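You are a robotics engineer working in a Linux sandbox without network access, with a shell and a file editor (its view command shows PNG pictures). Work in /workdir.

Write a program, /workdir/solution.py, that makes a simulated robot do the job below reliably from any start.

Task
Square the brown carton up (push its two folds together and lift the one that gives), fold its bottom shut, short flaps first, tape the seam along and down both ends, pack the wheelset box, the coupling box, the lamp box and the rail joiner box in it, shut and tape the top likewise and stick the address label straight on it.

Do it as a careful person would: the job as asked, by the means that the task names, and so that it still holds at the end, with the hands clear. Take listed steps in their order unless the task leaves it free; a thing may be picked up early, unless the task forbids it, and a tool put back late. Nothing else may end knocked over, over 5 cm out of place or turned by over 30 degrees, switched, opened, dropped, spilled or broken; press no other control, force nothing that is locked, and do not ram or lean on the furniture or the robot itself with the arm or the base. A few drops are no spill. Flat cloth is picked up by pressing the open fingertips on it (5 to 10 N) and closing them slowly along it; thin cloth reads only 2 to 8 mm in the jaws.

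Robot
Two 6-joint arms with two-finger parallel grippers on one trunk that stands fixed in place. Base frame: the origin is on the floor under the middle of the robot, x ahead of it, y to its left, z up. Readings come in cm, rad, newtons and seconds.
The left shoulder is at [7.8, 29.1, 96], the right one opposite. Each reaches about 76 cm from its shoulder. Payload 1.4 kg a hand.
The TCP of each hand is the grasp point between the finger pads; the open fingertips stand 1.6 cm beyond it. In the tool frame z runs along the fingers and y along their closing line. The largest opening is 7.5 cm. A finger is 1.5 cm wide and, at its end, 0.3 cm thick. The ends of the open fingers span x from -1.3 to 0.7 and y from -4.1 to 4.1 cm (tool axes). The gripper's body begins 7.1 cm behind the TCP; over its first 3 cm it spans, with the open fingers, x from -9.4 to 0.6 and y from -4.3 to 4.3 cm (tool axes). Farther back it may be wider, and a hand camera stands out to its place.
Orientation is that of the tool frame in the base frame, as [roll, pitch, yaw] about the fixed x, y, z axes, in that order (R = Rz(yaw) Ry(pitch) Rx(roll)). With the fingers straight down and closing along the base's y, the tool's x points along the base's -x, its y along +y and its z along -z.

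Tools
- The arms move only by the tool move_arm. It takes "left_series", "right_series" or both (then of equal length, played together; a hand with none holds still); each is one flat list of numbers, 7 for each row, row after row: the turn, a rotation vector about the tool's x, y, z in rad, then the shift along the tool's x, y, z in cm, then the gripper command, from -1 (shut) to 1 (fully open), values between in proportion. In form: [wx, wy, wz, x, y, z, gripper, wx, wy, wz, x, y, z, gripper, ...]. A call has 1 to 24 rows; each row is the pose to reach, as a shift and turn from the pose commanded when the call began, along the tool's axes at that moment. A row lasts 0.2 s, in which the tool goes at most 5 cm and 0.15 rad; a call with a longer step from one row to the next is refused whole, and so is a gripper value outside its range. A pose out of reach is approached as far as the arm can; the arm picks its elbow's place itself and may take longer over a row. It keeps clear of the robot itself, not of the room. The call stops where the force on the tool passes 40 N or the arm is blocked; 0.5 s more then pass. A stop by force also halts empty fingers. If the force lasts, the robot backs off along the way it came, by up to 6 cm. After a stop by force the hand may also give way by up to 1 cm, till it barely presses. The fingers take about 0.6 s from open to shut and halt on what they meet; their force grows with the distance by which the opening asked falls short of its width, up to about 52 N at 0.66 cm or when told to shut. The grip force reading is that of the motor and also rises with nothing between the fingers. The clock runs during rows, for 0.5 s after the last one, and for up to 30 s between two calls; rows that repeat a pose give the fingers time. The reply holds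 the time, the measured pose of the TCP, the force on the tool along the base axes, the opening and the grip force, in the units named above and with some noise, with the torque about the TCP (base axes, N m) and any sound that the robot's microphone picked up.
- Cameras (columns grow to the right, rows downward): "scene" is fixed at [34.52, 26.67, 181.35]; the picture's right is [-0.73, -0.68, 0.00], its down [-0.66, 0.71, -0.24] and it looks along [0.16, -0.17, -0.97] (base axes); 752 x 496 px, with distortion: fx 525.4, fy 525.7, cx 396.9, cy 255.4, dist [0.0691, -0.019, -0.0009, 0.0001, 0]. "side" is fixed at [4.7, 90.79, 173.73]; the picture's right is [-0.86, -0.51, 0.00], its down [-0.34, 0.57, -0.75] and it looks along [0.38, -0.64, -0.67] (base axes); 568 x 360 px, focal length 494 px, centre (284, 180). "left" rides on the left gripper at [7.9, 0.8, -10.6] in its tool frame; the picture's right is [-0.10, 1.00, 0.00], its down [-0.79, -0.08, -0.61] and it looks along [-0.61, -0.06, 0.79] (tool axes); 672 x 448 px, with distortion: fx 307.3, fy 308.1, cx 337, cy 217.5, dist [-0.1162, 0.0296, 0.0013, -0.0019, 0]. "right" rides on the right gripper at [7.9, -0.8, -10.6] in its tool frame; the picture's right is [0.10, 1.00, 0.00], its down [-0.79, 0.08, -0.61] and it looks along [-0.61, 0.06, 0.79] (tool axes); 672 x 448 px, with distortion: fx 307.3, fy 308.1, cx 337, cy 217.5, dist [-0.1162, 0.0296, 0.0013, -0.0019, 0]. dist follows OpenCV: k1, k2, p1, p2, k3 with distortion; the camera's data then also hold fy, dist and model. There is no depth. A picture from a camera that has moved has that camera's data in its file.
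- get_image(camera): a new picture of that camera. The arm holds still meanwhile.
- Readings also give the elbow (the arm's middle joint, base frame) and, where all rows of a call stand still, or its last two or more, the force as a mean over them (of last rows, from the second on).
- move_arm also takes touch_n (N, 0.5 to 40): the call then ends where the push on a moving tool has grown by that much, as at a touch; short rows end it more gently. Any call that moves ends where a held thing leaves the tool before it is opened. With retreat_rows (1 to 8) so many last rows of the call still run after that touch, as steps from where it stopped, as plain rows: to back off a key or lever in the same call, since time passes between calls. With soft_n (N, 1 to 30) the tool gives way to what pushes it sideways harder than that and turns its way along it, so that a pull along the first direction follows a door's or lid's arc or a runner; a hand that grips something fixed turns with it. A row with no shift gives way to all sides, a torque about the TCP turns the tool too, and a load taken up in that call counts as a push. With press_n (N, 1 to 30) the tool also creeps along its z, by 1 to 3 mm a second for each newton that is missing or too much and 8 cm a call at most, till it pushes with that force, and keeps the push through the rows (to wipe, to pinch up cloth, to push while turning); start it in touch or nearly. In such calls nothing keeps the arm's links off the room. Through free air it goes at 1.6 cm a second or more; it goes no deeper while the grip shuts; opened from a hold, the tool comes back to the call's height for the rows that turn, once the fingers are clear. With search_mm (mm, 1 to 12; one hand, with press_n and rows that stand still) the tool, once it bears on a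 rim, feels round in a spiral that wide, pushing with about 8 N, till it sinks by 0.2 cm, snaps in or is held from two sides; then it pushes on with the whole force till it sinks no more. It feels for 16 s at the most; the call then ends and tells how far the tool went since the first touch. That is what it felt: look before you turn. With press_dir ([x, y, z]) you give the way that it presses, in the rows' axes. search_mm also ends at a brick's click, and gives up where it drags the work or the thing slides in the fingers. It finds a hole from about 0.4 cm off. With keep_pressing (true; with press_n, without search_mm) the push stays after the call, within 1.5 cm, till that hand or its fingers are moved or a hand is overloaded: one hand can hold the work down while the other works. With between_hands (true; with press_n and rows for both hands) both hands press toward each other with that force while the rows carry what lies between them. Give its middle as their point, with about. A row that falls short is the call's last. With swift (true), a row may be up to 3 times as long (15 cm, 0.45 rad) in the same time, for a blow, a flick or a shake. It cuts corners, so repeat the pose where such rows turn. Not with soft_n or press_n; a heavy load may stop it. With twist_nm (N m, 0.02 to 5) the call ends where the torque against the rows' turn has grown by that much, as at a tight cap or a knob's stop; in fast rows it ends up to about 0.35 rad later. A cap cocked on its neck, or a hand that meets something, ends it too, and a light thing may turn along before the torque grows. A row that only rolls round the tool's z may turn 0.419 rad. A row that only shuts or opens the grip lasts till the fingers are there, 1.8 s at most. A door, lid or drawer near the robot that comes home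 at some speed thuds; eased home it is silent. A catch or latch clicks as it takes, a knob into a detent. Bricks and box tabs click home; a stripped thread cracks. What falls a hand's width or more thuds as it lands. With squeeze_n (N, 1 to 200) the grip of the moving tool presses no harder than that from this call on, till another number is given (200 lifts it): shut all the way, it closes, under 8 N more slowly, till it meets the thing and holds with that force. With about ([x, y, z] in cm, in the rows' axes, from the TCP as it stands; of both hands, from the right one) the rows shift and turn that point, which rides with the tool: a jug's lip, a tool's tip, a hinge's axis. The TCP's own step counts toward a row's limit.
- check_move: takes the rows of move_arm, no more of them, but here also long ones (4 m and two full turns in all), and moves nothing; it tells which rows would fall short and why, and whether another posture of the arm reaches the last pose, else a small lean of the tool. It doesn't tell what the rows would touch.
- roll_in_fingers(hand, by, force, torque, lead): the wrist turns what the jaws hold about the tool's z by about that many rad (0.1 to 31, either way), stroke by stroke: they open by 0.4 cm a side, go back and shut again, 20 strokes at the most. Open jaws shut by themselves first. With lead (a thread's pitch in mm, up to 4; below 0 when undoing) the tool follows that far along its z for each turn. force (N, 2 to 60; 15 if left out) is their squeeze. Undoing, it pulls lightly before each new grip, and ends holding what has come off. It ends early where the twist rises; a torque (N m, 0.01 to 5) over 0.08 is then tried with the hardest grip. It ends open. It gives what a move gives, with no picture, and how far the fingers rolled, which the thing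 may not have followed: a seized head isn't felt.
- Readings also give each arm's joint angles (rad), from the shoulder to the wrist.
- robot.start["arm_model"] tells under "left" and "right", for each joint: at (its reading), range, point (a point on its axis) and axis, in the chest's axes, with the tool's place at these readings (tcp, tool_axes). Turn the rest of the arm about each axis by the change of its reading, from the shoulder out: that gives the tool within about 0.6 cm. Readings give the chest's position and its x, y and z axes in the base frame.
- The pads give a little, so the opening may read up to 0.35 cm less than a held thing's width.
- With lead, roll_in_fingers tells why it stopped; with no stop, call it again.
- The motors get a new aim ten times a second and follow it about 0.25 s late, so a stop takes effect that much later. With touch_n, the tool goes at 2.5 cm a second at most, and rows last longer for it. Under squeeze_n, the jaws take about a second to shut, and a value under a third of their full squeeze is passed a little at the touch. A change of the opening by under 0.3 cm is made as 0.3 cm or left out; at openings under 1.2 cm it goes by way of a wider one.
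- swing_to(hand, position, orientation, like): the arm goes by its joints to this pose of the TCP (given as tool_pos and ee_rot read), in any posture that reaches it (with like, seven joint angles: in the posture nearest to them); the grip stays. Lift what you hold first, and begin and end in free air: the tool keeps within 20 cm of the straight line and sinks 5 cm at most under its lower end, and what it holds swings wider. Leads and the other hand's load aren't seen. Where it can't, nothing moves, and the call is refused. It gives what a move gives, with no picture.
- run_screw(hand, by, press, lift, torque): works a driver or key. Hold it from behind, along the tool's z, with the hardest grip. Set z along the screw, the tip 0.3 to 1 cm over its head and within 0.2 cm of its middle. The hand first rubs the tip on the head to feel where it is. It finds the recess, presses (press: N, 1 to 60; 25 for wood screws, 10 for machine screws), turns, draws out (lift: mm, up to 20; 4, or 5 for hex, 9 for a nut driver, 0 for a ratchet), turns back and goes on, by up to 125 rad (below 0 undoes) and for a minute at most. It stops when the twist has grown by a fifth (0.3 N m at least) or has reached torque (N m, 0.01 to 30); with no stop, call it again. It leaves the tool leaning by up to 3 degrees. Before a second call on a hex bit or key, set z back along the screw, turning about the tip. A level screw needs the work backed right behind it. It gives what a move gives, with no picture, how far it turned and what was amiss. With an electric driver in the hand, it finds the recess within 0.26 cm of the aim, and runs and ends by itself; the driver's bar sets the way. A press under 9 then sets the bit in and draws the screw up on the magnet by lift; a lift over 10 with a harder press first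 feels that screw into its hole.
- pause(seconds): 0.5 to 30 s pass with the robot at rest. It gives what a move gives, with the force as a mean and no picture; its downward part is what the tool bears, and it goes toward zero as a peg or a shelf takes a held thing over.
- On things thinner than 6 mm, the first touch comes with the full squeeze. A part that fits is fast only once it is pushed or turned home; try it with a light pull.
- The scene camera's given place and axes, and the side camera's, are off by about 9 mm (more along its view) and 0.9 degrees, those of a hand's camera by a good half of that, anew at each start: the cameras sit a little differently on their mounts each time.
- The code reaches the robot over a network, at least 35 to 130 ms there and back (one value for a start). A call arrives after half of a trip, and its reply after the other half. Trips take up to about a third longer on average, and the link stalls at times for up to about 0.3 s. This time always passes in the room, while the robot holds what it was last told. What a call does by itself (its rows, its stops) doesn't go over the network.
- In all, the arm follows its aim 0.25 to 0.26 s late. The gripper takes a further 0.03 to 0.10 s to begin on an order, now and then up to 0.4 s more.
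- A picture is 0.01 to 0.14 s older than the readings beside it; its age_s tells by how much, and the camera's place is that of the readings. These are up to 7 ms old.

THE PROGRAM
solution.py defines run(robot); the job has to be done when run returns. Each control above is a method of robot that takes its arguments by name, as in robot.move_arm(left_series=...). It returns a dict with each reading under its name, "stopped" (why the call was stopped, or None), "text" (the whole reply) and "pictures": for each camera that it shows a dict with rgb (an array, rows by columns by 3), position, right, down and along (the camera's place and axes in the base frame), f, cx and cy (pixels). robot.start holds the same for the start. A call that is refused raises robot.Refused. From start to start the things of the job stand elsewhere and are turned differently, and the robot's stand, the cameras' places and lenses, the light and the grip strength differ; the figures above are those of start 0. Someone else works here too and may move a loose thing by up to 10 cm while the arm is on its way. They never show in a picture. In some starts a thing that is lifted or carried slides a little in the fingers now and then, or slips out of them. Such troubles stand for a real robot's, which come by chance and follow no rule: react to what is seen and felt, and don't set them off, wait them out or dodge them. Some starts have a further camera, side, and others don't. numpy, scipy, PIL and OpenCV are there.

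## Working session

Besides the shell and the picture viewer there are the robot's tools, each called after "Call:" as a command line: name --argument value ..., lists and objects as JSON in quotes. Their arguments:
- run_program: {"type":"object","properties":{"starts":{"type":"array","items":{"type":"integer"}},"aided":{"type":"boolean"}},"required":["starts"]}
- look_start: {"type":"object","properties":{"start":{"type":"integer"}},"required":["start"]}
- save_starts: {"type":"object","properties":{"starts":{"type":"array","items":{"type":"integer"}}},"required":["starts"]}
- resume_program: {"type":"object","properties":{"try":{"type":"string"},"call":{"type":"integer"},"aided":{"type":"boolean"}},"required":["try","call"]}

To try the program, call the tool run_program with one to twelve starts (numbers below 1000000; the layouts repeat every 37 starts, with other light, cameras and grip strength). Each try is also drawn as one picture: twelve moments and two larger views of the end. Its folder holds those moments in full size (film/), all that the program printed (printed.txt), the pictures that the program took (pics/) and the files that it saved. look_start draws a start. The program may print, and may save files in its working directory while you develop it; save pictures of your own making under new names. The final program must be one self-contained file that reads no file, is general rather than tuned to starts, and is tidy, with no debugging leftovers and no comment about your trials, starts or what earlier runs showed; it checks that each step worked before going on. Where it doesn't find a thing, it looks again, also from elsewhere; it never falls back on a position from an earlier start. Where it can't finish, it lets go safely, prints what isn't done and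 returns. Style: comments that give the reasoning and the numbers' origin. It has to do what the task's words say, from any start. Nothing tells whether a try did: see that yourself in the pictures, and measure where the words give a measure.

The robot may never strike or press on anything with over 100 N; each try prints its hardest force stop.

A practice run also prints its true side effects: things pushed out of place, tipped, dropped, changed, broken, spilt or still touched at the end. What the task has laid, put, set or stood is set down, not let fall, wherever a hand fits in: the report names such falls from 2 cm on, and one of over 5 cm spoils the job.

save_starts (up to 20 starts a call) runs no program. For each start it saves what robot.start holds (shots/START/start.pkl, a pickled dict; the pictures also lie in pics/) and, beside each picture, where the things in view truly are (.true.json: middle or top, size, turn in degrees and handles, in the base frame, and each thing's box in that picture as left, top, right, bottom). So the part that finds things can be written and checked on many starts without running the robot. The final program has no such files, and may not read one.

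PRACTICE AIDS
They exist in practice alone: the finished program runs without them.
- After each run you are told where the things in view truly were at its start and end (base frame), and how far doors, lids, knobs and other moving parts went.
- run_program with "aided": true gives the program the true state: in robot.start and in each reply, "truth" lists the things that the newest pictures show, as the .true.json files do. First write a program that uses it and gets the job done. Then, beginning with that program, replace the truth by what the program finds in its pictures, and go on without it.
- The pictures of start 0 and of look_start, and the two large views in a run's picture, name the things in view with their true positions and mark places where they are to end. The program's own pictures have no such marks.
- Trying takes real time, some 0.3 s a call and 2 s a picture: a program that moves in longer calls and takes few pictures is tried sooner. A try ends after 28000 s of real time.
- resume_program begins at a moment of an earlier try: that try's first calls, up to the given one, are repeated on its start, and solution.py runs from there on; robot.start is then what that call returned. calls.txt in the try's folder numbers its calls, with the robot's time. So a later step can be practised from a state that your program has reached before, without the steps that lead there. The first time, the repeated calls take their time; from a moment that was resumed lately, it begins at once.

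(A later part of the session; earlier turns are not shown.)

```bash
cd /workdir; sed -n 1,420p src/f_job.py
```

```text
# ---------------------------------------------------------------------------------------
# The job
# ---------------------------------------------------------------------------------------

# For the things that lie about: shape, least score of a true match, middle and size.
THINGS = {
    "board": (board_shape(), 0.4, (0, 0, -BOARD[2] / 2), BOARD),
    "label": (label_shape(True), 0.7, (1.4, 0, -3.75), (14.2, 12, 7.5)),
    "gun": (gun_shape(), 0.45, (9.3, 1.75, 2.9), (30.7, 12.5, 5.8)),
    "flat carton": (flat_shape(), 0.66, (0, -HALF_X, 0.6), (2 * OPEN, 2 * (HALF_X + HALF_Y), 1.2)),
    **{name: (None, 0.42) for name in BOXES},
}
CARTON_SCORE = 0.22
TRIES = 5


def sliding_grasp(tilt, gun, up=0):
    return Goal(gun.at(0, 0, 1 + up), aim(gun.yaw, tilt))


def working_grasp(gun, up=0):
    """4 cm ahead of the handle's middle, with the tool's x toward the gun's nose: only so
    can the wrist roll it through the whole stroke."""
    return Goal(gun.at(4, 0, 0.5 + up), aim(gun.yaw, 0, 180))


# The gun in the working grasp.
ROLLER = vec(19.5, 3.3, -2.4)      # its middle, from the fingertips
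ROLLER_RADIUS = 1.25
GUN_WEIGHT = vec(7.5, 0, -1.9), -4.3 * Z
GUN_BALLS = ([(x, 0, -2.4, 2) for x in (-9, -5, -1)]
             + [(9 + 4 * cos(a), -2.45 + 4 * sin(a), z, 1.6) for a in range(0, 360, 45) for z in (-3.8, -1)]
             + [(x, y, z, 1.4) for x, y in ((19.5, 3.3), (17, 1), (15, 2.5)) for z in (-3.9, -0.9)])

# The carton is worked on with its right end turned toward the right arm, which can then
# reach round to the far flap while the left hand brings the gun from the near side.
WORK_YAW = -22
PACKING_LEAN = 17   # lifts the hand's camera over the short flap

# For calibrating, left hand and right. The fingertips are shown to the scene camera flat
# side up, over the middle of the work: x, y and azimuth. The hands' cameras look down on
# the things with their wrists rolled all ways: x, y, z, azimuth, tilt and roll.
SHOWING = (((52, 22, -35), (48, -10, 45)), ((52, 18, -50), (50, 2, 80)), ((42, 20, -30), (42, 4, 60)))
LOOKING = (((44, 24, 96, -17, 13, 100), (43, -9, 97, 42, 28, -100)),
           ((42, 18, 95, 5, 18, 0), (36, -15, 96, 30, 14, 0)),
           ((47, 22, 93, 12, 14, -100), (43, -14, 95, 13, 38, 100)),
           ((51, 25, 95, 18, 14, -140), (45, -4, 94, -23, 30, 140)))


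class Job:
    def __init__(self, robot):
        self.robot = robot
        self.rig = Rig(robot)
        self.left, self.right = self.rig.hands
        self.places = {}
        self.carton = None
        self.errors = None     # of the cameras and arms, once they are calibrated
        self.sizes = {name: size for name, (_, size) in BOXES.items()}   # as they lie
        self.attitudes = []    # how else the carton may be lying if a turn goes wrong
        self.way_out = []      # takes the left hand out of the carton
        self.lost = set()      # boxes that have been handled, so that their places are in doubt

    def steps(self):
        """What is to be done, in order."""
        close = (("fold the short flaps of the {}", self.fold_short_flaps),
                 ("fold the long flaps of the {}", self.fold_long_flaps),
                 ("tape the {}", self.tape))
        return [("find the things", self.survey),
                ("lay the tape gun ready", self.park_gun),
                ("square the carton up", self.square),
                ("stand the carton bottom up", self.stand_up),
                *[(name.format("bottom"), step) for name, step in close],
                ("turn the carton over", self.turn_over),
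                *[("pack the " + name, partial(self.pack, name)) for name in BOXES],
                *[(name.format("top"), step) for name, step in close],
                ("put the tape gun back", self.return_gun),
                ("stick the label on", self.stick_label)]

    def attempt(self, step):
        """Every step starts from what it finds, so after a snag it can simply be run again."""
        for tries in range(TRIES):
            try:
                if tries:
                    self.clear_hands()
                    self.take_stock()
                return step()
            except (Snag, self.robot.Refused) as snag:
                if tries == TRIES - 1:
                    raise Snag(str(snag)) from snag
                print(f"Once more, since {snag}.")

    def clear_hands(self):
        """Lets go of the carton, backs away from it and puts down what is carried."""
        rig = self.rig
        for hand in rig.hands:
            hand.restart()
            if hand.holds in THINGS and hand.holds != "label" and hand.width < 1:
                self.note(hand.holds, self.places[hand.holds])
                hand.let_go()
        pinching = [hand for hand in rig.hands if not hand.holds and 0.12 < hand.width and hand.gap == 0]
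        if pinching:
            rig.send({hand: [hand.goal._replace(gap=hand.width + 1.5)] * 3 for hand in pinching})
        way_out, self.way_out = self.way_out, []
        above = [goal for goal in way_out if goal.p[2] > self.left.p[2]]
        if above:
            rig.go(self.left, *above)
        for hand in rig.hands:
            # The best of some short ways: back along the fingers, up, or out to either side.
            ways = [4 * way + 2 * Z for way in (-hand.R[:, 2], Z, Y, -Y, -X)]
            eases = [rig.ease(hand, [Goal(hand.p + way, hand.R)]) for way in ways]
            if rig.ease(hand, [hand.goal]) < 1 and max(eases) > rig.ease(hand, [hand.goal]):
                rig.shift(hand, ways[np.argmax(eases)], step=1)
        if self.left.holds == "gun":
            self.lay_gun_down()

    def take_stock(self):
        self.rest()
        if self.carton:
            self.see_carton("shear", "near", "far", "left", "right")

    def give_up(self):
        for wind_down in (self.clear_hands, self.put_boxes_down, self.rest):
            try:
                wind_down()
            except (Snag, self.robot.Refused) as snag:
                print(f"While letting go: {snag}.")

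    # -- Looking ------------------------------------------------------------------------

    def look(self, camera="scene"):
        picture = self.robot.get_image(camera=camera)["pictures"][camera]
        view = View(picture, self.left.covers() + self.right.covers(), 1 if camera == "scene" else 2)
        if self.errors is None:
            return view
        if camera == "scene":
            return view.moved(self.errors[camera])
        hand = self.left if camera == "left" else self.right
        return hand.arm.carry(view, hand.joints, self.errors[camera, "camera"])

    def rest(self, *hands):
        """Takes the hands out of the view: out to the sides, or with a load to its refuge."""
        goals = {hand: hand.refuge if hand.holds else Goal(vec(29, 55 * hand.side, 100), aim(47 * hand.side, 30))
                 for hand in hands or self.rig.hands}
        goals = {hand: goal for hand, goal in goals.items() if length(goal.p - hand.p) > 3}
        if goals:
            self.rig.travel(goals)

    def note(self, name, place):
        self.places[name] = place
        bulk = ((0, 0, self.sizes[name][2] / 2), self.sizes[name]) if name in BOXES else THINGS[name][2:]
        self.rig.obstacles[name] = [block(place, *bulk)]

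    def shape(self, name):
        return box_shape(name, self.sizes[name]) if name in BOXES else THINGS[name][0]

    def note_carton(self, carton):
        self.carton = carton.grounded()
        self.rig.obstacles["carton"] = [self.carton.block()]

    def spot(self, view, name, guesses, reach, swing):
        """Notes the thing's place if the view shows it near one of the guesses."""
        place, score = max((view.find(self.shape(name), guess, reach, swing) for guess in guesses),
                           key=lambda fit: fit[1])
        if name in BOXES and swing == 90:
            # A box that may have fallen can lie on any face, and on the board or beside it.
            place = place._replace(p=vec(*place.p[:2], self.ground(place.p)))
            long, wide, high = BOXES[name][1]
            fits = [(*view.find(box_shape(name, size), place, 2, 90), size, bonus) for size, bonus in (
                ((long, wide, high), 0.05), ((long, high, wide), 0), ((wide, high, long), 0))]
            place, score, self.sizes[name], _ = max(fits, key=lambda fit: fit[1] + fit[3])
        if score > THINGS[name][1]:
            self.note(name, place)
        return score > THINGS[name][1]

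    def ground(self, point):
        """The height of what lies under a point: the carton's floor, the board or the bench."""
        for place, half, height in ((self.carton and self.carton.place, (HALF_X, HALF_Y), 2 * CARD),
                                    (self.places["board"], (BOARD[0] / 2, BOARD[1] / 2), BOARD[2])):
            if place and (np.abs(place.local(point)[:2]) < half).all():
                return BENCH + height
        return BENCH

    def search(self, name):
        """Finds a thing that is no longer where it was: from above, else from the hands."""
        last = self.places[name]
        reach, swing = (22, 90) if name in BOXES else (12, 45)
        self.rest()
        if self.spot(self.look(), name, [last], reach, swing):
            return
        hand = self.left if last.p[1] > 5 else self.right
        toward = last.p - hand.arm.turret
        for azimuth in bearing(toward) + vec(0, 25, -25):
            goal = self.rig.choose(hand, [Goal(last.p + rz(azimuth) @ vec(-back, 0, 22), aim(azimuth, 16 + back))
                                          for back in (9, 15, 21)], lambda goal: [goal])
            self.rig.travel({hand: goal})
            if self.spot(self.look(hand.name), name, [last], 12, swing):
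                return
        raise Snag(f"the {name} is not to be found")

    def reach_for(self, name, goals_of, camera):
        """Travels to goals beside a thing, and makes sure that it hasn't been moved since."""
        for _ in range(3):
            before = self.places[name]
            self.rig.travel(goals_of(before))
            if self.look(camera).confirms(self.shape(name), before, 0.8 * THINGS[name][1], 1.2):
                return before
            self.search(name)
            if length(self.places[name].p - before.p) < 1:
                self.rig.travel(goals_of(self.places[name]))
                return self.places[name]
        raise Snag(f"the {name} keeps being elsewhere")

    def see_carton(self, *unknown):
        """Measures the carton's place and the named angles, and tells how it lies."""
        for _ in range(2):
            self.rest()
            view = self.look()
            carton, score = max((guess.fit(view, unknown) for guess in (self.carton, *self.attitudes)),
                                key=lambda fit: view.evidence(fit[0].shape(), fit[0].place))
            if score > CARTON_SCORE * (2 if carton.shape().spots else 1):
                self.attitudes = []
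                return self.note_carton(carton)
            unknown = "shear", "near", "far", "left", "right"
        raise Snag("the carton is not to be seen as it should be")

    def approach(self, goals_of):
        """Travels to goals beside the carton, and makes sure that it hasn't been moved."""
        for _ in range(3):
            before = self.carton.place
            self.rig.travel(goals_of(before))
            if self.look().confirms(self.carton.shape(), before, CARTON_SCORE, 0.8):
                return before
            self.see_carton()
            if not self.carton.place.differs(before, 0.8, 3):
                self.rig.travel(goals_of(self.carton.place))
                return self.carton.place
        raise Snag("the carton keeps being elsewhere")

    def survey(self):
        # Till the things are found, all that is lower than the feeder counts as taken.
        # Behind the work stands the instruction card.
        self.rig.obstacles = {"bench": [Block(vec(100, 0, BENCH - 20), LEVEL, vec(73, 200, 20))],
                              "trunk": [Block(vec(0, 0, 66), LEVEL, vec(15.8, 45, 20)),
                                        *[Block(vec(4, y, 90), LEVEL, vec(8, 4, 12)) for y in (-30, 30)]],
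                              "card": [Block(vec(80, 25, 95), LEVEL, vec(15, 27, 15))],
                              "unseen": [Block(vec(65, 0, BENCH), LEVEL, vec(35, 70, 9))]}
        self.rest()
        view = self.look()
        found = self.spot(view, "board", [Place(vec(57, -18, BENCH + BOARD[2]), 0)], (12, 16), 35)
        if found:
            board = self.places["board"]
            ends = [Place(board.at(11 * end, 0, LABEL_Z - board.p[2]), board.yaw + 90 - 90 * end)
                    for end in (1, -1)]
            found = (self.spot(view, "label", ends, 6, 15)
                     and all(self.spot(view, name, [board], (20, 10), 30) for name in BOXES))
        if not (found and self.spot(view, "flat carton", [Place(vec(48, 20, BENCH), 0)], (10, 18), 35)):
            raise Snag("not everything is in view")
        guess = Place(vec(42, 42, BENCH), 0)
        self.spot(view, "gun", [guess], (10, 18), 35)
        if self.errors is None:
            self.calibrate(view)
        if "gun" not in self.places:
            self.places["gun"] = guess
            self.search("gun")
        del self.rig.obstacles["unseen"]
        self.gun_home = self.places["gun"]
        board = self.places["board"]
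        corners = np.array([board.at(x * BOARD[0] / 2, y * BOARD[1] / 2, 0) for x in (-1, 1) for y in (-1, 1)])
        # There is bench at least as near as the board and the gun's butt, which lie on it.
        self.front = min(corners[:, 0].min(), self.gun_home.at(-6.5, 0, 0)[0])
        self.board_edge = corners[:, 1].max()

    def calibrate(self, scene):
        hands = self.rig.hands
        things = {name: (self.shape(name), place) for name, place in self.places.items()}
        calibration = Calibration(hands, things, scene)
        for poses in SHOWING:
            self.rig.travel({hand: Goal(vec(x, y, 93), aim(azimuth, 68, 90 * hand.side), gap=0)
                             for hand, (x, y, azimuth) in zip(hands, poses)})
            view = self.look()
            view.covers = []
            for hand in hands:
                calibration.add_fingertips(view, hand)
        calibration.solve()
        for poses in LOOKING:
            self.rig.travel({hand: Goal(vec(*pose[:3]), aim(*pose[3:]), gap=WIDE) for hand, pose in zip(hands, poses)})
            for hand in hands:
                calibration.add_hand_picture(self.look(hand.name), hand)
        calibration.solve()
        self.errors = calibration.errors
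        for hand in hands:
            hand.correct(self.errors[hand.name])
        for name in things:
            self.note(name, calibration.place(name, self.errors))
        self.rest()

    # -- The tape gun ---------------------------------------------------------------------

    def grasp_gun(self, grasp):
        """Shuts the left hand on the handle; grasp gives its goal for a place of the gun."""
        rig, hand = self.rig, self.left
        gun = self.reach_for("gun", lambda gun: {hand: grasp(gun, 6)._replace(gap=WIDE)}, "left")
        rig.go(hand, grasp(gun))
        rig.grip(hand, 0, squeeze_n=200)
        if not 1.5 < hand.width < 3:   # the handle is 2.2 cm thick
            self.let_gun_go()
            raise Snag("the fingers missed the gun's handle")
        return gun

    def let_gun_go(self):
        self.rig.grip(self.left, WIDE)
        self.rig.shift(self.left, 6 * Z, step=2.5)

    def slide_gun(self, target):
        """Slides the gun over the bench. It turns about its handle with its nose far from
        the robot, so it goes outward before it turns to the left, and turns back first."""
        def way(gun):
            return gun, Place(target.p, gun.yaw) if target.yaw > gun.yaw else Place(gun.p, target.yaw), target

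        tilt = self.rig.choose(self.left, (0, 8, 16, 24), lambda tilt: [
            sliding_grasp(tilt, place, up) for place in way(self.places["gun"]) for up in (0, 6)],
            without=("gun", "flat carton"))
        gun = self.grasp_gun(partial(sliding_grasp, tilt))
        self.rig.go(self.left, *[sliding_grasp(tilt, place) for place in way(gun)[1:]], step=2)
        self.let_gun_go()
        self.note("gun", target)

    def park_gun(self):
        """Lays the gun out of the carton's way, nose to the left, where the wrist can
        take it from both sides."""
        first = max(50, self.places["flat carton"].p[1] + 22, self.flat_spot().p[1] + 22)
        spots = [Place(vec(self.front + x, first + y, BENCH), yaw)
                 for y in (0, -2, -4) for x in (9, 7.5, 6) for yaw in (98, 103, 108)]

        def grasps(gun):
            return [grasp(gun, up) for grasp in (partial(sliding_grasp, 0), working_grasp) for up in (0, 6)]

        self.gun_park = self.rig.choose(self.left, spots, grasps, without=("gun", "flat carton"))
        self.slide_gun(self.gun_park)

    def return_gun(self):
        self.slide_gun(self.gun_home)

    def take_gun(self):
        hand = self.left
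        gun = self.grasp_gun(working_grasp)
        del self.rig.obstacles["gun"]
        hand.take("gun", GUN_BALLS, working_grasp(gun, 6), GUN_WEIGHT)
        self.rig.shift(hand, NOTHING, 6 * Z)
        hand.work_with(ROLLER)
        hand.refuge = hand.goal

    def lay_gun_down(self):
        hand, gun = self.left, self.gun_park
        hand.work_with(NOTHING)
        self.rig.travel({hand: working_grasp(gun, 5)})
        self.rig.go(hand, working_grasp(gun, 0.5), step=0.8)
        hand.let_go()
        self.rig.go(hand, working_grasp(gun))
        self.let_gun_go()
        self.note("gun", gun)

    # -- Squaring -------------------------------------------------------------------------

    def flat_spot(self):
        """Where both hands get at the folds, the right one 4 cm beside the board, and then
        at the short flaps: far out, but short of the card, which is 35 cm behind the front."""
        y = max(20, self.board_edge + 29)
        return Place(vec(min(51.5, self.front + 20.5), y, BENCH), np.interp(y, (26, 32), (-6, -1)))

    def drag_flat(self, target):
        """Slides the flat carton with a fingertip on each of its upper walls."""
        def tip(style, place, height, force=0):
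            x, y, azimuth, tilt = style
            R = aim(azimuth, tilt)
            return Goal(place.at(x, y, height) - 0.6 * R[:, 0], R, -force * Z, 0)

        styles = {hand: self.rig.choose(
            hand, [(x, y, azimuth, tilt) for tilt in (15, 30, 45) for x in (0, -4)],
            lambda style: [tip(style, place, height) for place in (self.places["flat carton"], target)
                           for height in (1, 5)], without=("flat carton",))
            for hand, y, azimuth in ((self.left, 5, -10), (self.right, -19, 40))}

        def tips(place, height, force=0):
            return {hand: tip(style, place, height, force) for hand, style in styles.items()}

        flat = self.reach_for("flat carton", partial(tips, height=5), "scene")
        stations = tips(flat, 1.3), tips(flat, 0.9, 6), tips(target, 0.9, 6), tips(target, 1.3), tips(target, 5)
        self.rig.move({hand: [goals[hand] for goals in stations] for hand in styles}, step=1)
        self.note("flat carton", target)
        self.search("flat carton")

    def square(self):
        if self.carton is None:
            self.open_flat()
        self.lean_over()
        self.see_carton("shear")
        if abs(self.carton.shear) > 12:
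            raise Snag("the carton doesn't stay square")

    def open_flat(self):
        """The right fingertip has to bear on its fold at the height of the crease, about a
        centimetre above where it bears on the bench; only then do the two layers part.
        Lower, the carton is lifted shut; higher, the fingertip slips over it."""
        height = 0.95
        for _ in range(8):
            if self.places["flat carton"].differs(self.flat_spot(), 2, 6):
                self.drag_flat(self.flat_spot())
            change = self.raise_wall(height)
            if not change:
                return
            height += change
            self.search("flat carton")
        raise Snag("the flat carton doesn't open")

    def raise_wall(self, height):
        """Pushes the folds together and lifts the right one till its wall is upright; the
        left fingertip stands on the bench as a stop. If the carton stays flat, it gives how
```

```bash
cd /workdir; sed -n 420,760p src/f_job.py
```

```text
        left fingertip stands on the bench as a stop. If the carton stays flat, it gives how
        much higher the next try should be."""
        rig, left, right = self.rig, self.left, self.right
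        stop_pose = rz(15) @ ry(-12) @ aim(-90, 24, 90)
        low_pose = rz(-12) @ ry(-14) @ rx(30) @ aim(0, 0)
        wall = 2 * HALF_X

        def beside(flat, up=2.2):
            return {left: Goal(flat.at(0.3, HALF_Y + 1.5, up), flat.R @ stop_pose, gap=0),
                    right: Goal(flat.at(0.3, -HALF_Y - wall - 1.5, up), flat.R @ low_pose, gap=0)}

        def squeeze(*stations):
            """Lifts and pushes; gives how far apart the folds then are."""
            rig.move({left: [Goal(stop, left.goal.R, -0.6 * force * along - 6 * Z) for _, force in stations],
                      right: [Goal(start + up * Z, flat.R @ low_pose, force * along) for up, force in stations]},
                     step=0.5)
            return length(right.tip - left.tip)

        def arc(angle, high_pose):
            # The creases push back with 8 N at first and 4 N at last. Only a harder push,
            # aimed toward the other fold, keeps the lower wall on the bench.
            push = rx(-0.7 * angle) @ Y * np.interp(angle, (35, 70), (12, 7))
            return Goal(start - 0.5 * Z + (along * (1 - cos(angle)) + Z * sin(angle)) * wall,
                        flat.R @ blend(low_pose, high_pose, (angle - 20) / 60), flat.R @ push)

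        def let_go(change):
            rig.move({hand: [Goal(hand.tip - hand.goal.R[:, 2], hand.goal.R), goal]
                      for hand, goal in beside(flat, 4).items()})
            return change

        flat = self.reach_for("flat carton", beside, "scene")
        along = flat.R @ Y
        rig.move({hand: [goal._replace(push=-4 * Z)] for hand, goal in beside(flat, 0.2).items()}, step=0.5)
        rig.go(left, Goal(left.tip, left.goal.R, -6 * Z))
        rig.settle(right, Goal(right.tip + height * Z, right.goal.R), within=0.07)
        rig.shift(right, 3.6 * along, step=0.5)
        stop, start = left.tip, right.tip
        flat_length = squeeze((1, 4), (2.5, 4))
        # The creases give at 10 to 16 N.
        if flat_length < 2 * HALF_Y + wall - 1.5 or squeeze((2.5, 10), (2.5, 19)) < flat_length - 2.5:
            return let_go(-0.2)
        squeeze((2.5, 12))
        high_pose = rig.choose(right, [rz(5) @ ry(-a) @ rx(b) @ aim(0, 0) for a, b in ((32, 32), (38, 37), (44, 42))],
                               lambda pose: [arc(a, pose) for a in (50, 90)], without=("flat carton",))
        rig.go(right, arc(20, high_pose), arc(35, high_pose), step=1)
        # With the wall raised by 35 degrees, the folds are 1.6 cm closer than when flat;
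        # the harder push adds 0.5 cm to that in the readings.
        closer = flat_length - length(right.tip - left.tip)
        if not 1.1 < closer < 3.5:
            rig.go(right, arc(15, high_pose), Goal(start, flat.R @ low_pose, along * 2), step=1)
            return let_go(0.16 if closer < 2 else -0.12)
        # The stop has to make way for the left wall. Friction on the bench takes over.
        bear = flat.R @ vec(0, 2, -11)
        rig.go(right, *[arc(a, high_pose) for a in range(45, 80, 10)], arc(82, high_pose)._replace(push=bear), step=1.2)
        rig.go(left, Goal(stop + 0.5 * Z + along, left.goal.R), Goal(stop + 3 * Z + 4 * along, left.goal.R))
        rig.go(right, arc(90, high_pose)._replace(push=bear), step=1.2)
        del rig.obstacles["flat carton"]
        self.note_carton(Carton(Place(start + along * (wall + HALF_Y + 0.3) - flat.R @ X * 0.3, flat.yaw), True, False))
        return 0

    def lean_over(self):
        """The creases spring back by about 50 degrees. So the carton is leant 45 degrees
        past square by a fingertip on its upper wall, and kept so while they creep."""
        rig, left, right = self.rig, self.left, self.right
        place, begin = self.carton.place, int(90 + self.carton.shear)
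        pose = place.R @ ry(-25) @ aim(-90, 20, 90)
        # The creases of the lower wall lie one card up, and the fingertip two more above that.
        pivot = vec(*place.at(0, -2 - HALF_X * sin(self.carton.shear), 0)[:2], BENCH + 2 * CARD)

        def on_top(angle, radius):
            return Goal(pivot + place.R @ vec(0, -cos(angle), sin(angle)) * radius, pose, gap=0)

        top = on_top(begin, 2 * HALF_X)
        rig.travel({left: top._replace(p=top.p + 3 * Z)})
        pivot += (0.3 - rig.feel({left: top._replace(p=top.p + 0.3 * Z, push=-5 * Z)})) * Z
        if length(right.tip - place.p) < 20:
            rig.shift(right, 1.5 * Z - place.R @ Y * 3)
        rig.go(left, *[on_top(a, 13.9) for a in range(begin, 125, 10)], on_top(130, 14.1), on_top(136, 14.1), step=1.2)
        rig.pause(10)
        rig.go(left, *[on_top(a, 14.3) for a in (130, 120, 110, 100, 88)], on_top(88, 18), step=1.2)
        self.note_carton(self.carton._replace(shear=0))

    # -- Turning --------------------------------------------------------------------------

    def tumble(self, grip, radius, after):
        """A quarter turn, near side up. The carton is pinched between two fingertips on its
        end walls, at grip (x and z), off its centre of mass toward the side that is to come
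        up. Lifted by radius, it swings round under its own weight; it is set down as after.
        """
        after = after.grounded()
        end = Place(after.place.at(grip[1], 0, -grip[0]), after.place.yaw)
        # Swinging, the far side reaches out by the radius, which must stay short of the card.
        # The hands sag by 0.4 cm, and the carton creeps down in the pinch by up to 1 cm.
        high = Place(vec(min(end.p[0] - 2, 61 - radius), end.p[1], BENCH + radius + 2.2), end.yaw)

        def path(place):
            start = Place(place.at(grip[0], 0, grip[1]), place.yaw)
            return [start, Place(start.p + (high.p - start.p) * (0.4, 0.15, 0.5), start.yaw), high,
                    Place(end.p + end.R @ vec(-1.5, 0, 1.2), end.yaw), Place(end.p + 0.1 * Z, end.yaw)]

        # 4 N hold the carton's 1 N with room to spare, and still let it swing.
        self.attitudes = [after, self.carton._replace(place=after.place).grounded()]
        self.carry(path, 4)
        self.note_carton(after)
        self.see_carton()
        if self.carton.lying != after.lying:
            raise Snag("the carton has swung back")

    def bring(self, spot, within=3):
        """Slides the carton to a spot, unless it is about there."""
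        target = self.carton._replace(place=spot).grounded()
        if self.carton.place.differs(target.place, within, 8):
            self.carry(lambda place: [place, target.place], 6)
            self.note_carton(target)
            self.see_carton()

    def carry(self, path, force):
        """Pinches the end walls and takes the line between the fingertips along a path,
        which is a function of the carton's place."""
        rig = self.rig

        def touch(hand, style, axis, half, force=0):
            azimuth, tilt = style
            R = aim(axis.yaw / 2 - hand.side * azimuth, tilt, 90 * hand.side)
            # The corner on the camera's side is the one that touches.
            return Goal(axis.at(0, hand.side * half, 0) - 0.7 * R[:, 0], R, axis.R @ Y * -hand.side * force, 0)

        styles = {hand: rig.choose(hand, [(first - less, tilt) for tilt in (70, 62, 54) for less in (0, 8, 16)],
                                   lambda style: [touch(hand, style, axis, half) for axis in path(self.carton.place)
                                                  for half in (END, END + 3)], without=("carton",))
                  for hand, first in ((self.left, 65), (self.right, 72))}

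        def pinch(axis, half, force=0):
            return {hand: touch(hand, style, axis, half, force) for hand, style in styles.items()}

        def follow(stations):
            rig.move({hand: [goals[hand] for goals in stations] for hand in styles}, step=1)

        axes = path(self.approach(lambda place: pinch(path(place)[0], END + 3)))
        half = END - rig.feel(pinch(axes[0], END, force), before=0.9, beyond=1.3, stride=0.3)
        follow([pinch(axis, half, force) for axis in axes[1:3]])
        if axes[3:]:
            rig.pause(2)   # for the swing to die down
            follow([pinch(axis, half, force) for axis in axes[3:]])
        follow([pinch(axes[-1], half + away) for away in (1, 3.5)])

    def work_spot(self, least_y=14, from_board=16.5):
        return Place(vec(np.clip(self.front + 10, 45, 48), max(least_y, self.board_edge + from_board), 0), WORK_YAW)

    def packing_spot(self):
        """Farther left, to leave room for handing the boxes over."""
        return self.work_spot(25, 28)._replace(yaw=-16)

    def stand_up(self):
        """The open tube would shear in a pinch, so each hand grips a short flap. The wrists
        pitch through only half the turn; then they take a new grip, one after the other."""
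        if not self.carton.lying:
            return
        rig = self.rig
        spot = self.work_spot()

        def on_flap(hand, start, grip, turned, up=0.7, out=0, gap=None):
            """A grip is how far across the flap it is, and the tilt it would have at no turn."""
            across, tilt = grip
            middle = start.p + (spot.p - start.p) * min(turned / 45, 1)
            middle[2] = BENCH + OPEN * sin(turned) + (MID_X + CARD / 2) * cos(turned) + up
            R = rz(np.interp(turned, (0, 45, 90), (start.yaw, -4, spot.yaw))) @ ry(turned)
            return Goal(middle + R @ vec(2.6 - OPEN - out, hand.side * MID_Y, across), R @ aim(0, tilt), gap=gap)

        def easiest(hand, across, tilts, stations):
            def goals(grip):
                return [on_flap(hand, self.carton.place, grip, turned, out=out) for turned, out in stations]

            grip = rig.choose(hand, [(across, tilt) for tilt in tilts], goals, without=("carton",))
            return grip, rig.ease(hand, goals(grip), without=("carton",))

        # Low on the flap at first, for the fingers' slanted backs to clear the upper flap.
        def first_grip(hand):
            return easiest(hand, -4.8, (72, 68, 65, 62), ((0, 3.5), (0, 0), (45, 0)))

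        if min(first_grip(hand)[1] for hand in rig.hands) < 0.15:
            self.bring(self.flat_spot(), 0)
        first = {hand: first_grip(hand)[0] for hand in rig.hands}
        second = {hand: easiest(hand, 1, range(108, 140, 5), ((45, 0), (90, 0), (90, 3)))[0] for hand in rig.hands}
        start = self.approach(lambda place: {
            hand: on_flap(hand, place, grip, 0, 0, 3.5, 4.5) for hand, grip in first.items()})

        def together(grips, *stations, **options):
            rig.move({hand: [on_flap(hand, start, grip, *station) for station in stations]
                      for hand, grip in grips.items()}, **options)

        together(first, (0, 0))
        for hand in rig.hands:
            self.grip_card(hand)
        self.attitudes = [self.carton._replace(place=spot, lying=lying).grounded() for lying in (True, False)]
        together(first, *[(turned,) for turned in (0, 15, 30, 45)], step=1.2)
        for hand, grip in second.items():
            rig.grip(hand, 2)
            together({hand: grip}, (45,))
            self.grip_card(hand)
        together(second, (60,), (75,), (90,), (90, 0.2), step=1.2)
        self.note_carton(self.carton._replace(place=spot, lying=False))
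        together(second, (90, 0.2, 0, 3), (90, 0.2, 0, 3))
        rig.move({hand: [Goal(hand.goal.p - 6 * hand.goal.R[:, 2], hand.goal.R)] for hand in rig.hands})
        self.see_carton("shear")
        if self.carton.lying:
            raise Snag("the carton has fallen back")

    def grip_card(self, hand):
        self.rig.grip(hand, 0, squeeze_n=200)
        if hand.width < 0.12:
            raise Snag("the fingers missed the flap")

    def turn_over(self):
        """Two more quarter turns. The open flaps draw the centre of mass 1.1 cm their way."""
        spot = self.packing_spot()
        if not self.carton.foot_shut:
            self.tumble((-4, -1.1), np.hypot(OPEN - 1.1, MID_X + 4), Carton(spot, True, True))
        if self.carton.lying:
            self.tumble((-3.4, 0), np.hypot(SHUT + 3.4, MID_X), Carton(spot, False, True))

    # -- Folding --------------------------------------------------------------------------

    def fold_short_flaps(self):
        """A push on one flap would slide the light carton, so each is first creased while
        the other hand backs the opposite wall. They spring back by two fifths of their
        deepest fold, so both are then pushed as far into the carton as they go."""
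        for hand in self.rig.hands:
            if getattr(self.carton, hand.name) < 30:
                self.push_short_flaps([hand], 84)
        self.push_short_flaps(self.rig.hands, 134)
        if min(self.carton.left, self.carton.right) < 62:
            raise Snag("a short flap stands up again")

    def push_short_flaps(self, pushers, deepest):
        self.bring(self.work_spot())
        rig = self.rig
        begin = {hand: getattr(self.carton, hand.name) for hand in pushers}
        fingers = hand_points(0)
        fingers = fingers[fingers[:, 2] > -8] + 0.3 * X

        def on_flap(hand, style, place, angle, force=5.5, off=0):
            if hand in pushers:
                # A crease yields at about 30 N cm, 27 degrees from where it rests.
                angle, radius = max(angle, begin[hand]), np.interp(angle, (40, 60), (5, 5.6))
                force = min(force, 0.2 * (angle - begin[hand]))
            else:
                angle, radius, force = 0, -1.5, min(force, 0.2 * angle) * cos(angle)
            azimuth, roll, x = style
            R = aim(-hand.side * azimuth, np.interp(angle, (60, 134), (60, 28)), hand.side * roll)
            inward = -hand.side * Y
            outward, normal = inward * sin(angle) + Z * cos(angle), Z * sin(angle) - inward * cos(angle)
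            points = fingers @ R.T
            stands_off = -(points @ normal)[points @ outward + radius < FLAP].min()
            tip = (vec(x, hand.side * MID_Y, SHORT_HINGE) + outward * radius
                   + normal * (stands_off + CARD / 2 + off) + 0.3 * R[:, 0])
            return Goal(place.at(*tip), place.R @ R, place.R @ -normal * force, 0)

        styles = {hand: rig.choose(hand, [(70, 35, 0), (60, 45, 0), (45, 40, -0.5), (30, 30, -1)],
                                   lambda style: [on_flap(hand, style, self.carton.place, a, off=off)
                                                  for a, off in ((0, 3), (70, 3), (90, 0), (deepest, 0))],
                                   without=("carton",))
                  for hand in rig.hands}
        place = self.approach(lambda place: {hand: on_flap(hand, styles[hand], place, 0, off=3) for hand in rig.hands})

        def fold(stations, step):
            rig.move({hand: [on_flap(hand, styles[hand], place, *station) for station in stations]
                      for hand in rig.hands}, step=step)

        self.note_carton(self.carton._replace(**{hand.name: 0.58 * deepest for hand in pushers}))
        fold([(a,) for a in (0, *range(14, deepest + 1, 10))], 0.7)
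        rig.pause(2)
        fold([(share * deepest, force) for share, force in ((0.9, 4), (0.78, 2), (0.67, 1), (0.56, 0))]
             + [(0.52 * deepest, 0, 2), (35, 0, 4)], 1.5)
        self.see_carton("shear", "left", "right")

    def fold_long_flaps(self):
        """Creases the long flaps, the far one first, so that they lean well in."""
        if min(self.carton.left, self.carton.right) < 62:
            self.fold_short_flaps()
        self.bring(self.work_spot())
        for name, side in (("far", 1), ("near", -1)):
            if getattr(self.carton, name) < 28:
                self.roll_flap(name, side)
                self.see_carton("near", "far")
            if getattr(self.carton, name) < 28:
                raise Snag(f"the {name} flap stands up again")

    def roll_flap(self, name, side):
        """Takes a long flap by its right corner and rolls it in about its crease. A push
        would slide the light carton; a twist doesn't. The short flaps' edges would jam the
        first long flap, so the left hand keeps them down till that flap lies over them."""
        rig, left, right = self.rig, self.left, self.right
        begin = getattr(self.carton, name)

        def corner(place, tilt, angle, out=0, force=0, gap=None):
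            R = ry(-side * angle)
            tip = vec(side * MID_X, 0, LONG_HINGE) + R @ vec(0, -8 - out, 5.2)
            return Goal(place.at(*tip), place.R @ R @ aim(90, tilt), -force * Z, gap)

        def bar(place, style, back=0):
            # Leaning, the fingers' slanted backs lie level across the gap, on both short flaps.
            # High up, the wrist has to tilt forward.
            lean, azimuth, x = style
            R = place.R @ ry(-lean - 2.5 * max(back - 6, 0)) @ aim(azimuth - 90, 41, 180)
            return Goal(place.at(x, -5.4, SHORT_HINGE - 0.4) + back * (0.8 * Z + 0.3 * place.R @ Y), R, gap=0)

        def roll(*angles):
            """The crease's 35 N cm would tip the carton, if the hand didn't bear down."""
            rig.go(right, *[corner(place, tilt, max(a, begin), force=5) for a in angles], step=0.7)

        def ease_in(angle):
            # A free flap bends the wrist by 4 degrees; a jammed one pries the fingers apart.
            roll(angle)
            if length(rotvec(right.R.T @ right.goal.R)) > np.radians(7) or right.width > 0.42:
                rig.go(right, corner(place, tilt, begin), step=0.8)
                raise Snag("the flap is jammed")

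        tilt = rig.choose(right, (78, 70, 62), lambda tilt: [
            corner(self.carton.place, tilt, a, out, gap=4.5) for a, out in ((0, 6), (45, 6), (80, 0))],
            without=("carton",))
        style = rig.choose(left, ((8, 8, 0.5), (16, 4, 0.5), (24, 0, 1.5)), lambda style: [
            bar(self.carton.place, style, back) for back in (0, 6, 14)], without=("carton",))
        first = side > 0

        def ready(place):
            goals = {right: corner(place, tilt, begin, out=6, gap=4.5)}
            return {left: bar(place, style, 12), **goals} if first else goals

        place = self.approach(ready)
        if first:
            rig.go(left, bar(place, style, 5))
            rig.go(left, bar(place, style)._replace(push=-4 * Z), step=0.7)
        rig.go(right, corner(place, tilt, begin))
        self.grip_card(right)
        roll(begin)
        ease_in(16)
        ease_in(32)
        if first:
            rig.go(left, *[bar(place, style, back) for back in (2, 6, 14)])
        self.note_carton(self.carton._replace(**{name: 42}))
```

```bash
cd /workdir; sed -n 760,1050p src/f_job.py
```

```text
        self.note_carton(self.carton._replace(**{name: 42}))
        roll(45, 58, 70, 82)
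        rig.go(right, *[corner(place, tilt, a, force=force) for a, force in ((68, 3), (56, 1), (45, 0))], step=1.2)
        rig.grip(right, 2.5)
        rig.shift(right, place.R @ Y * -6)

    # -- Taping ---------------------------------------------------------------------------

    def tape(self):
        """One hand holds the gun, so the other can't both keep the two flaps down and stay
        out of its way. It keeps them down from the right while their left half is taped;
        then it only has to steady the carton for the whole strip."""
        self.fold_long_flaps()
        self.take_gun()
        if min(self.carton.near, self.carton.far) < 80:
            self.tack()
        self.lay_strip()
        self.lay_gun_down()
        self.see_carton()

    def roller(self, y, z, lean, push=(0, 0)):
        """The roller at y and z in the seam's plane. Lean is how far the gun's handle is
        ahead of it; the push is along y and z."""
        place = self.carton.place
        return Goal(place.at(0, y, z), place.R @ rx(-lean) @ aim(0, 90), place.R @ vec(0, *push))

    def stroke(self, *stations, step=0.5):
        """Rolls through the stations; gives how often tape was heard coming off the roll."""
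        before = self.rig.heard["rip"]
        self.rig.go(self.left, *[self.roller(*station) for station in stations], step=step)
        return self.rig.heard["rip"] - before

    def tack(self):
        rig, left, right = self.rig, self.left, self.right
        top = SHUT + ROLLER_RADIUS

        def astride(place, tilt, angle, force=0, up=0):
            # Each finger's lower corner stays on its flap 5.6 cm from the crease.
            R = place.R @ aim(90, tilt)
            x = MID_X - 5.6 * sin(angle) + CARD / 2 * cos(angle)
            z = LONG_HINGE + 5.6 * cos(angle) + CARD / 2 * sin(angle) + up
            return Goal(place.at(0, -5, z) - 0.7 * R[:, 0], R, -force * Z, min(2 * x, WIDE))

        tilt = rig.choose(right, (56, 64), lambda tilt: [
            astride(self.carton.place, tilt, a, up=up) for a, up in ((40, 4), (90, 0))], without=("carton",))
        place = self.approach(lambda place: {right: astride(place, tilt, 40, up=4)})
        rig.go(right, *[astride(place, tilt, a, force) for a, force in (
            (40, 0), (50, 3), (60, 7), (70, 10), (80, 12), (90, 14))], step=0.6)
        self.note_carton(self.carton._replace(near=90, far=90, left=90, right=90))
        rig.travel({left: self.roller(3, top + 3.5, 38)})
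        top -= rig.feel({left: self.roller(2.5, top, 38, (0, -8))}, before=1.2, stride=0.5)
        rips = self.stroke((9.6, top, 38, (1, -8))) + self.down_left_end(top)
        rig.shift(right, NOTHING, 4 * Z - place.R @ Y * 3, step=1)
        if rips < 3:
            raise Snag("the tape didn't take")

    def down_left_end(self, top):
        """Lifts off at the left edge (rolling over it, the roller would drop), starts again
        right under it, rolls 4 cm down and leans the blade onto the wall to cut."""
        wall, high = END + ROLLER_RADIUS, top - 1.9
        self.stroke((10.4, top + 0.5, 45), (wall + 1.5, top + 0.4, 55), (wall + 1.8, high, 58), step=0.8)
        wall -= self.rig.feel({self.left: self.roller(wall, high, 58, (-6, 0))}, before=0.8)
        rips = self.stroke((wall, high - 4.2, 58, (-6, -1)))
        cuts = self.rig.heard["snap"]
        for lean in (33, 22):
            if self.rig.heard["snap"] == cuts:
                self.stroke((wall + 0.2, high - 4.2, lean, (-4, 0)))
        self.stroke((wall + 4, high - 3, 30), (wall + 8, top + 4, 20), step=2)
        if self.rig.heard["snap"] == cuts:
            raise Snag("the tape wasn't cut")
        return rips

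    def lay_strip(self):
        rig, left, right = self.rig, self.left, self.right
        top, wall = SHUT + ROLLER_RADIUS, -END - ROLLER_RADIUS

        def steady(place, azimuth, up=0, force=0):
            return Goal(place.at(5, -6, SHUT + 0.65 + up), place.R @ aim(azimuth, 75, -10), -force * Z, 0)

        azimuth = rig.choose(right, (117, 112, 107), lambda azimuth: [
            steady(self.carton.place, azimuth, up) for up in (0, 3)], without=("carton",))
        self.note_carton(self.carton.mended(self.look()))
        place = self.approach(lambda place: {right: steady(place, azimuth, 3)})
        rig.feel({right: steady(place, azimuth, force=13)})
        rig.travel({left: self.roller(wall - 2.5, top + 3, 0)})
        self.stroke((wall - 2.5, 0, 0), step=1.5)
        wall += rig.feel({left: self.roller(wall, 0, 0, (6, 0))}, before=1.2, beyond=2.5, stride=0.6)
        right_end = self.stroke((wall, 4.2, 0, (6, 0)))
        # Still pushing, the roller climbs over the edge and springs onto the top.
        self.stroke((wall + 0.7, 5, 0, (4, 0)), (wall + 0.7, 5.8, 0, (4, 0)), (wall + 2.3, top + 0.2, 0, (2, 0)))
        seam = self.stroke((wall + 3.1, top, 3, (1, -4)), (wall + 4.1, top, 8, (1, -8)), (-4, top, 15, (1, -8)),
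                           (2, top, 25, (1, -8)))
        top = place.local(left.p)[2]
        seam += self.stroke((6, top, 30, (1, -8)), (9.6, top, 38, (1, -8)))
        left_end = self.down_left_end(top)
        rig.shift(right, NOTHING, 4 * Z, step=1)
        self.note_carton(self.carton._replace(taped=True))
        # The roll is heard every 2 to 4 cm of tape that sticks.
        if min(right_end, left_end) < 1 or seam < 4:
            raise Snag("the tape didn't take everywhere")

    # -- Packing --------------------------------------------------------------------------

    def pack(self, name):
        """Only the right arm reaches the board, and only the left one down into the carton:
        the box is handed over by way of the bench. The boxes go side by side on the floor,
        since a pile would be in the short flaps' way."""
        end, row = ((1, 1), (-1, 1), (1, -1), (-1, -1))[list(BOXES).index(name)]
        self.put_boxes_down()
        if name in self.lost:
            self.search(name)
        self.lost.add(name)
        if not self.is_packed(name):
            self.bring(self.packing_spot())
            if self.left_grasp(name, self.places[name], end)[1] < 0.4:
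                self.hand_over(name, end)
            self.put_in(name, end, row)
            self.search(name)
            self.see_carton()
            if not self.is_packed(name):
                raise Snag(f"the {name} is not in the carton")
        del self.rig.obstacles[name]

    def is_packed(self, name):
        return self.ground(self.places[name].p) == BENCH + 2 * CARD

    def from_above(self, name, place, end, lean, up=0, tilt=0):
        """The left hand on a box that lies along the x of place. Only leaning, with its
        camera raised toward the carton's end, does the hand fit between the flaps."""
        long, wide, high = self.sizes[name]
        return Goal(place.at(end * min(1.4, long / 2 - 1.6), 0, high - 1) + up * Z,
                    place.R @ rx(-tilt) @ ry(-end * lean) @ aim(0, 0, 90 + 90 * end), gap=wide + 2.6)

    def left_grasp(self, name, place, end):
        """How the left hand best takes a box, as a function of the height above it, and
        how easy that is."""
        def ease(grasp):
            return self.rig.ease(self.left, [grasp(0), grasp(4.5)], without=(name, "board"))

        grasps = [partial(self.from_above, name, place._replace(yaw=place.yaw + about), end, lean)
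                  for lean in (PACKING_LEAN, 8) for about in (0, 180)]
        grasp = max(grasps, key=lambda grasp: min(ease(grasp), 0.6))
        return grasp, ease(grasp)

    def right_grasp(self, name, place, style, up=0):
        """The right hand on a box from behind: tilt, turn against the box, place along it."""
        tilt, skew, x = style
        _, wide, high = self.sizes[name]
        return Goal(place.at(x, 0, high - 1.3) + up * Z, aim(place.yaw + skew, tilt),
                    gap=WIDE if skew else wide + 2.8)

    def grasp_box(self, hand, name, goal):
        rig, box = self.rig, self.places[name]
        rig.go(hand, goal, step=1.2)
        rig.grip(hand, 0, squeeze_n=18)
        if abs(hand.width - self.sizes[name][1]) > 0.6:
            rig.grip(hand, goal.gap)
            rig.shift(hand, 6 * Z)
            raise Snag(f"the fingers missed the {name}")
        del rig.obstacles[name]
        # Its refuge is over the bench to the left of the carton, where it hides nothing.
        hand.take(name, [(*(box.at(x, 0, 1.6) - goal.p) @ goal.R, 2) for x in (-2, 0, 2)],
                  Goal(vec(self.front + 8, self.carton.place.p[1] + 24 * hand.side, 92), aim(0, 15)))
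        hand.source = goal._replace(gap=0), box
        rig.shift(hand, 4.5 * Z)

    def set_box_down(self, hand, goal, place, play):
        name = hand.holds
        self.rig.feel({hand: goal._replace(push=-2 * Z, gap=0)}, before=0.8, stride=0.4)
        hand.let_go()
        self.note(name, place)
        self.rig.grip(hand, self.sizes[name][1] + play)

    def put_boxes_down(self):
        """Takes a box that a snag has left in a hand back to where it came from."""
        for hand in self.rig.hands:
            if hand.holds in BOXES:
                goal, place = hand.source
                self.rig.travel({hand: goal._replace(p=goal.p + 3.5 * Z)})
                self.set_box_down(hand, goal, place, 2)
                self.rig.shift(hand, 4.5 * Z)

    def hand_over(self, name, end):
        rig, right = self.rig, self.right
        long = self.sizes[name][0]

        def easiest(place):
            place = place._replace(yaw=fold_angle(place.yaw - 20, 180) + 20)
            styles = [(tilt, skew, x) for skew in (0, 15, -15, 28) for x in (0, 1.3 - long / 2)
                      for tilt in (20, 28, 35, 42, 48)]
            return place, rig.choose(right, styles, lambda style: [
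                self.right_grasp(name, place, style, up) for up in (0, 4.5)], without=(name, "board"))

        box, style = easiest(self.reach_for(
            name, lambda place: {right: self.right_grasp(name, *easiest(place), 4.5)}, "right"))
        self.grasp_box(right, name, self.right_grasp(name, box, style))
        style = style[0], 0, style[2]   # the fingers have turned it their way
        spots = [Place(vec(self.front + x, max(self.board_edge + 5.5, y), BENCH), yaw)
                 for y in (3, 0, -3) for x in (5, 7) for yaw in (40, 25, 55, 70)]
        spot = rig.choose(self.left, spots, lambda spot: [
            self.from_above(name, spot, end, PACKING_LEAN, up) for up in (0, 4.5)])
        rig.travel({right: self.right_grasp(name, spot, style, 3.5)._replace(gap=0)})
        self.set_box_down(right, self.right_grasp(name, spot, style), spot, 2)
        rig.shift(right, 4.5 * Z)
        self.search(name)

    def put_in(self, name, end, row):
        rig, hand = self.rig, self.left
        box = self.reach_for(name, lambda place: {hand: self.left_grasp(name, place, end)[0](4.5)}, "left")
        self.grasp_box(hand, name, self.left_grasp(name, box, end)[0](0))
        offset = min(1.4, self.sizes[name][0] / 2 - 1.6)

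        def slot(place, x):
            return Place(place.at(x, end * (6.2 - offset), 2 * CARD - SHUT), place.yaw + 90)

        # High up, the wrist has to tilt forward. The tips go out to their row once the hand's
        # body is between the walls; there, only these tilts keep both it and the motor on the
        # back of the wrist off the flaps.
        x, tilt = (3.1, 17) if row > 0 else (-2.2, 1)
        stations = (1.5, 18, 18), (1.3, 11, 12), (0.8, 6, 6), (x, 3, tilt), (x, 0.1 + 0.03 * tilt, tilt)

        def way_in(place):
            return [self.from_above(name, slot(place, x), end, PACKING_LEAN, up, tilt)._replace(gap=None)
                    for x, up, tilt in stations]

        place = self.approach(lambda place: {hand: way_in(place)[0]})
        *way, floor = way_in(place)
        self.way_out, self.places[name] = way[::-1], slot(place, x)
        rig.go(hand, *way[1:], step=1.2)
        self.set_box_down(hand, floor, slot(place, x), 1.2)
        rig.go(hand, *self.way_out, step=2)
        self.way_out = []

    # -- The label ------------------------------------------------------------------------

    def stick_label(self):
        """The right hand draws the label off its feeder and holds it over the near flap. It
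        would stay on that hand's finger, so the left one presses it on before it is let go."""
        rig, left, right = self.rig, self.left, self.right
        held = 1.6 - LABEL[0] / 2   # the fingertips reach 1.6 cm over its end

        def at_end(label, tilt, back=0, up=0, gap=None):
            return Goal(label.at(held - back, 0, up), aim(label.yaw, tilt, -90), gap=gap)

        tilt = rig.choose(right, (78, 72, 66, 60), lambda tilt: [
            at_end(self.places["label"], tilt, back, gap=3) for back in (0, 4)], without=("label",))
        label = self.reach_for("label", lambda label: {right: at_end(label, tilt, 4, gap=3)}, "scene")
        rig.go(right, at_end(label, tilt), step=1)
        rig.grip(right, 0, squeeze_n=200)
        rig.go(right, at_end(label, tilt, 3.5, 0.5), at_end(label, tilt, 4, 7), step=0.8)
        right.take("label", [(x, -z * 0.3, z, 1) for x in (-3.5, 3.5) for z in (0, 5, 9.5)], right.goal)

        def target(place):
            return Place(place.at(-2.9, 0, SHUT), place.yaw + 90)

        goal = target(self.approach(lambda place: {right: at_end(target(place), 76, up=5)}))
        rig.go(right, at_end(goal, 76, up=1), step=0.8)
        pose = self.carton.place.R @ aim(-20, 25)

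        def dab(along, across, force=0, up=0):
            return Goal(goal.at(along, across, up + 0.3), pose, -force * Z, 0)

        rig.travel({left: dab(4, 0, up=3)})
        rig.feel({left: dab(4, 0, 8)})
        bare = self.left.goal.p[2] - dab(0, 0).p[2]
        rig.grip(right, 1)
        right.let_go()
        rig.go(right, at_end(goal, 76, 4, 0.9), at_end(goal, 76, 9, 4), step=0.6)
        rig.shift(left, NOTHING, 2 * Z)
        self.rest(right)
        for along in (4.4, 2.2, 0, -2.2, -4.4):
            rig.go(left, *[dab(along, across, force, bare + up) for across in (0, -2.5, 2.5)
                           for force, up in ((0, 1.5), (0, 0), (8, 0), (0, 0), (0, 1.5))], step=1)
        rig.shift(left, 4 * Z)
        self.rest()


def run(robot):
    job = Job(robot)
    steps = job.steps()
    for done, (_, step) in enumerate(steps):
        try:
            job.attempt(step)
        except Snag as snag:
            job.give_up()
            print(f"Stopped, since {snag}. Not done: {'; '.join(name for name, _ in steps[done:])}.")
            return
    print("The carton is packed, taped and labelled.")
```

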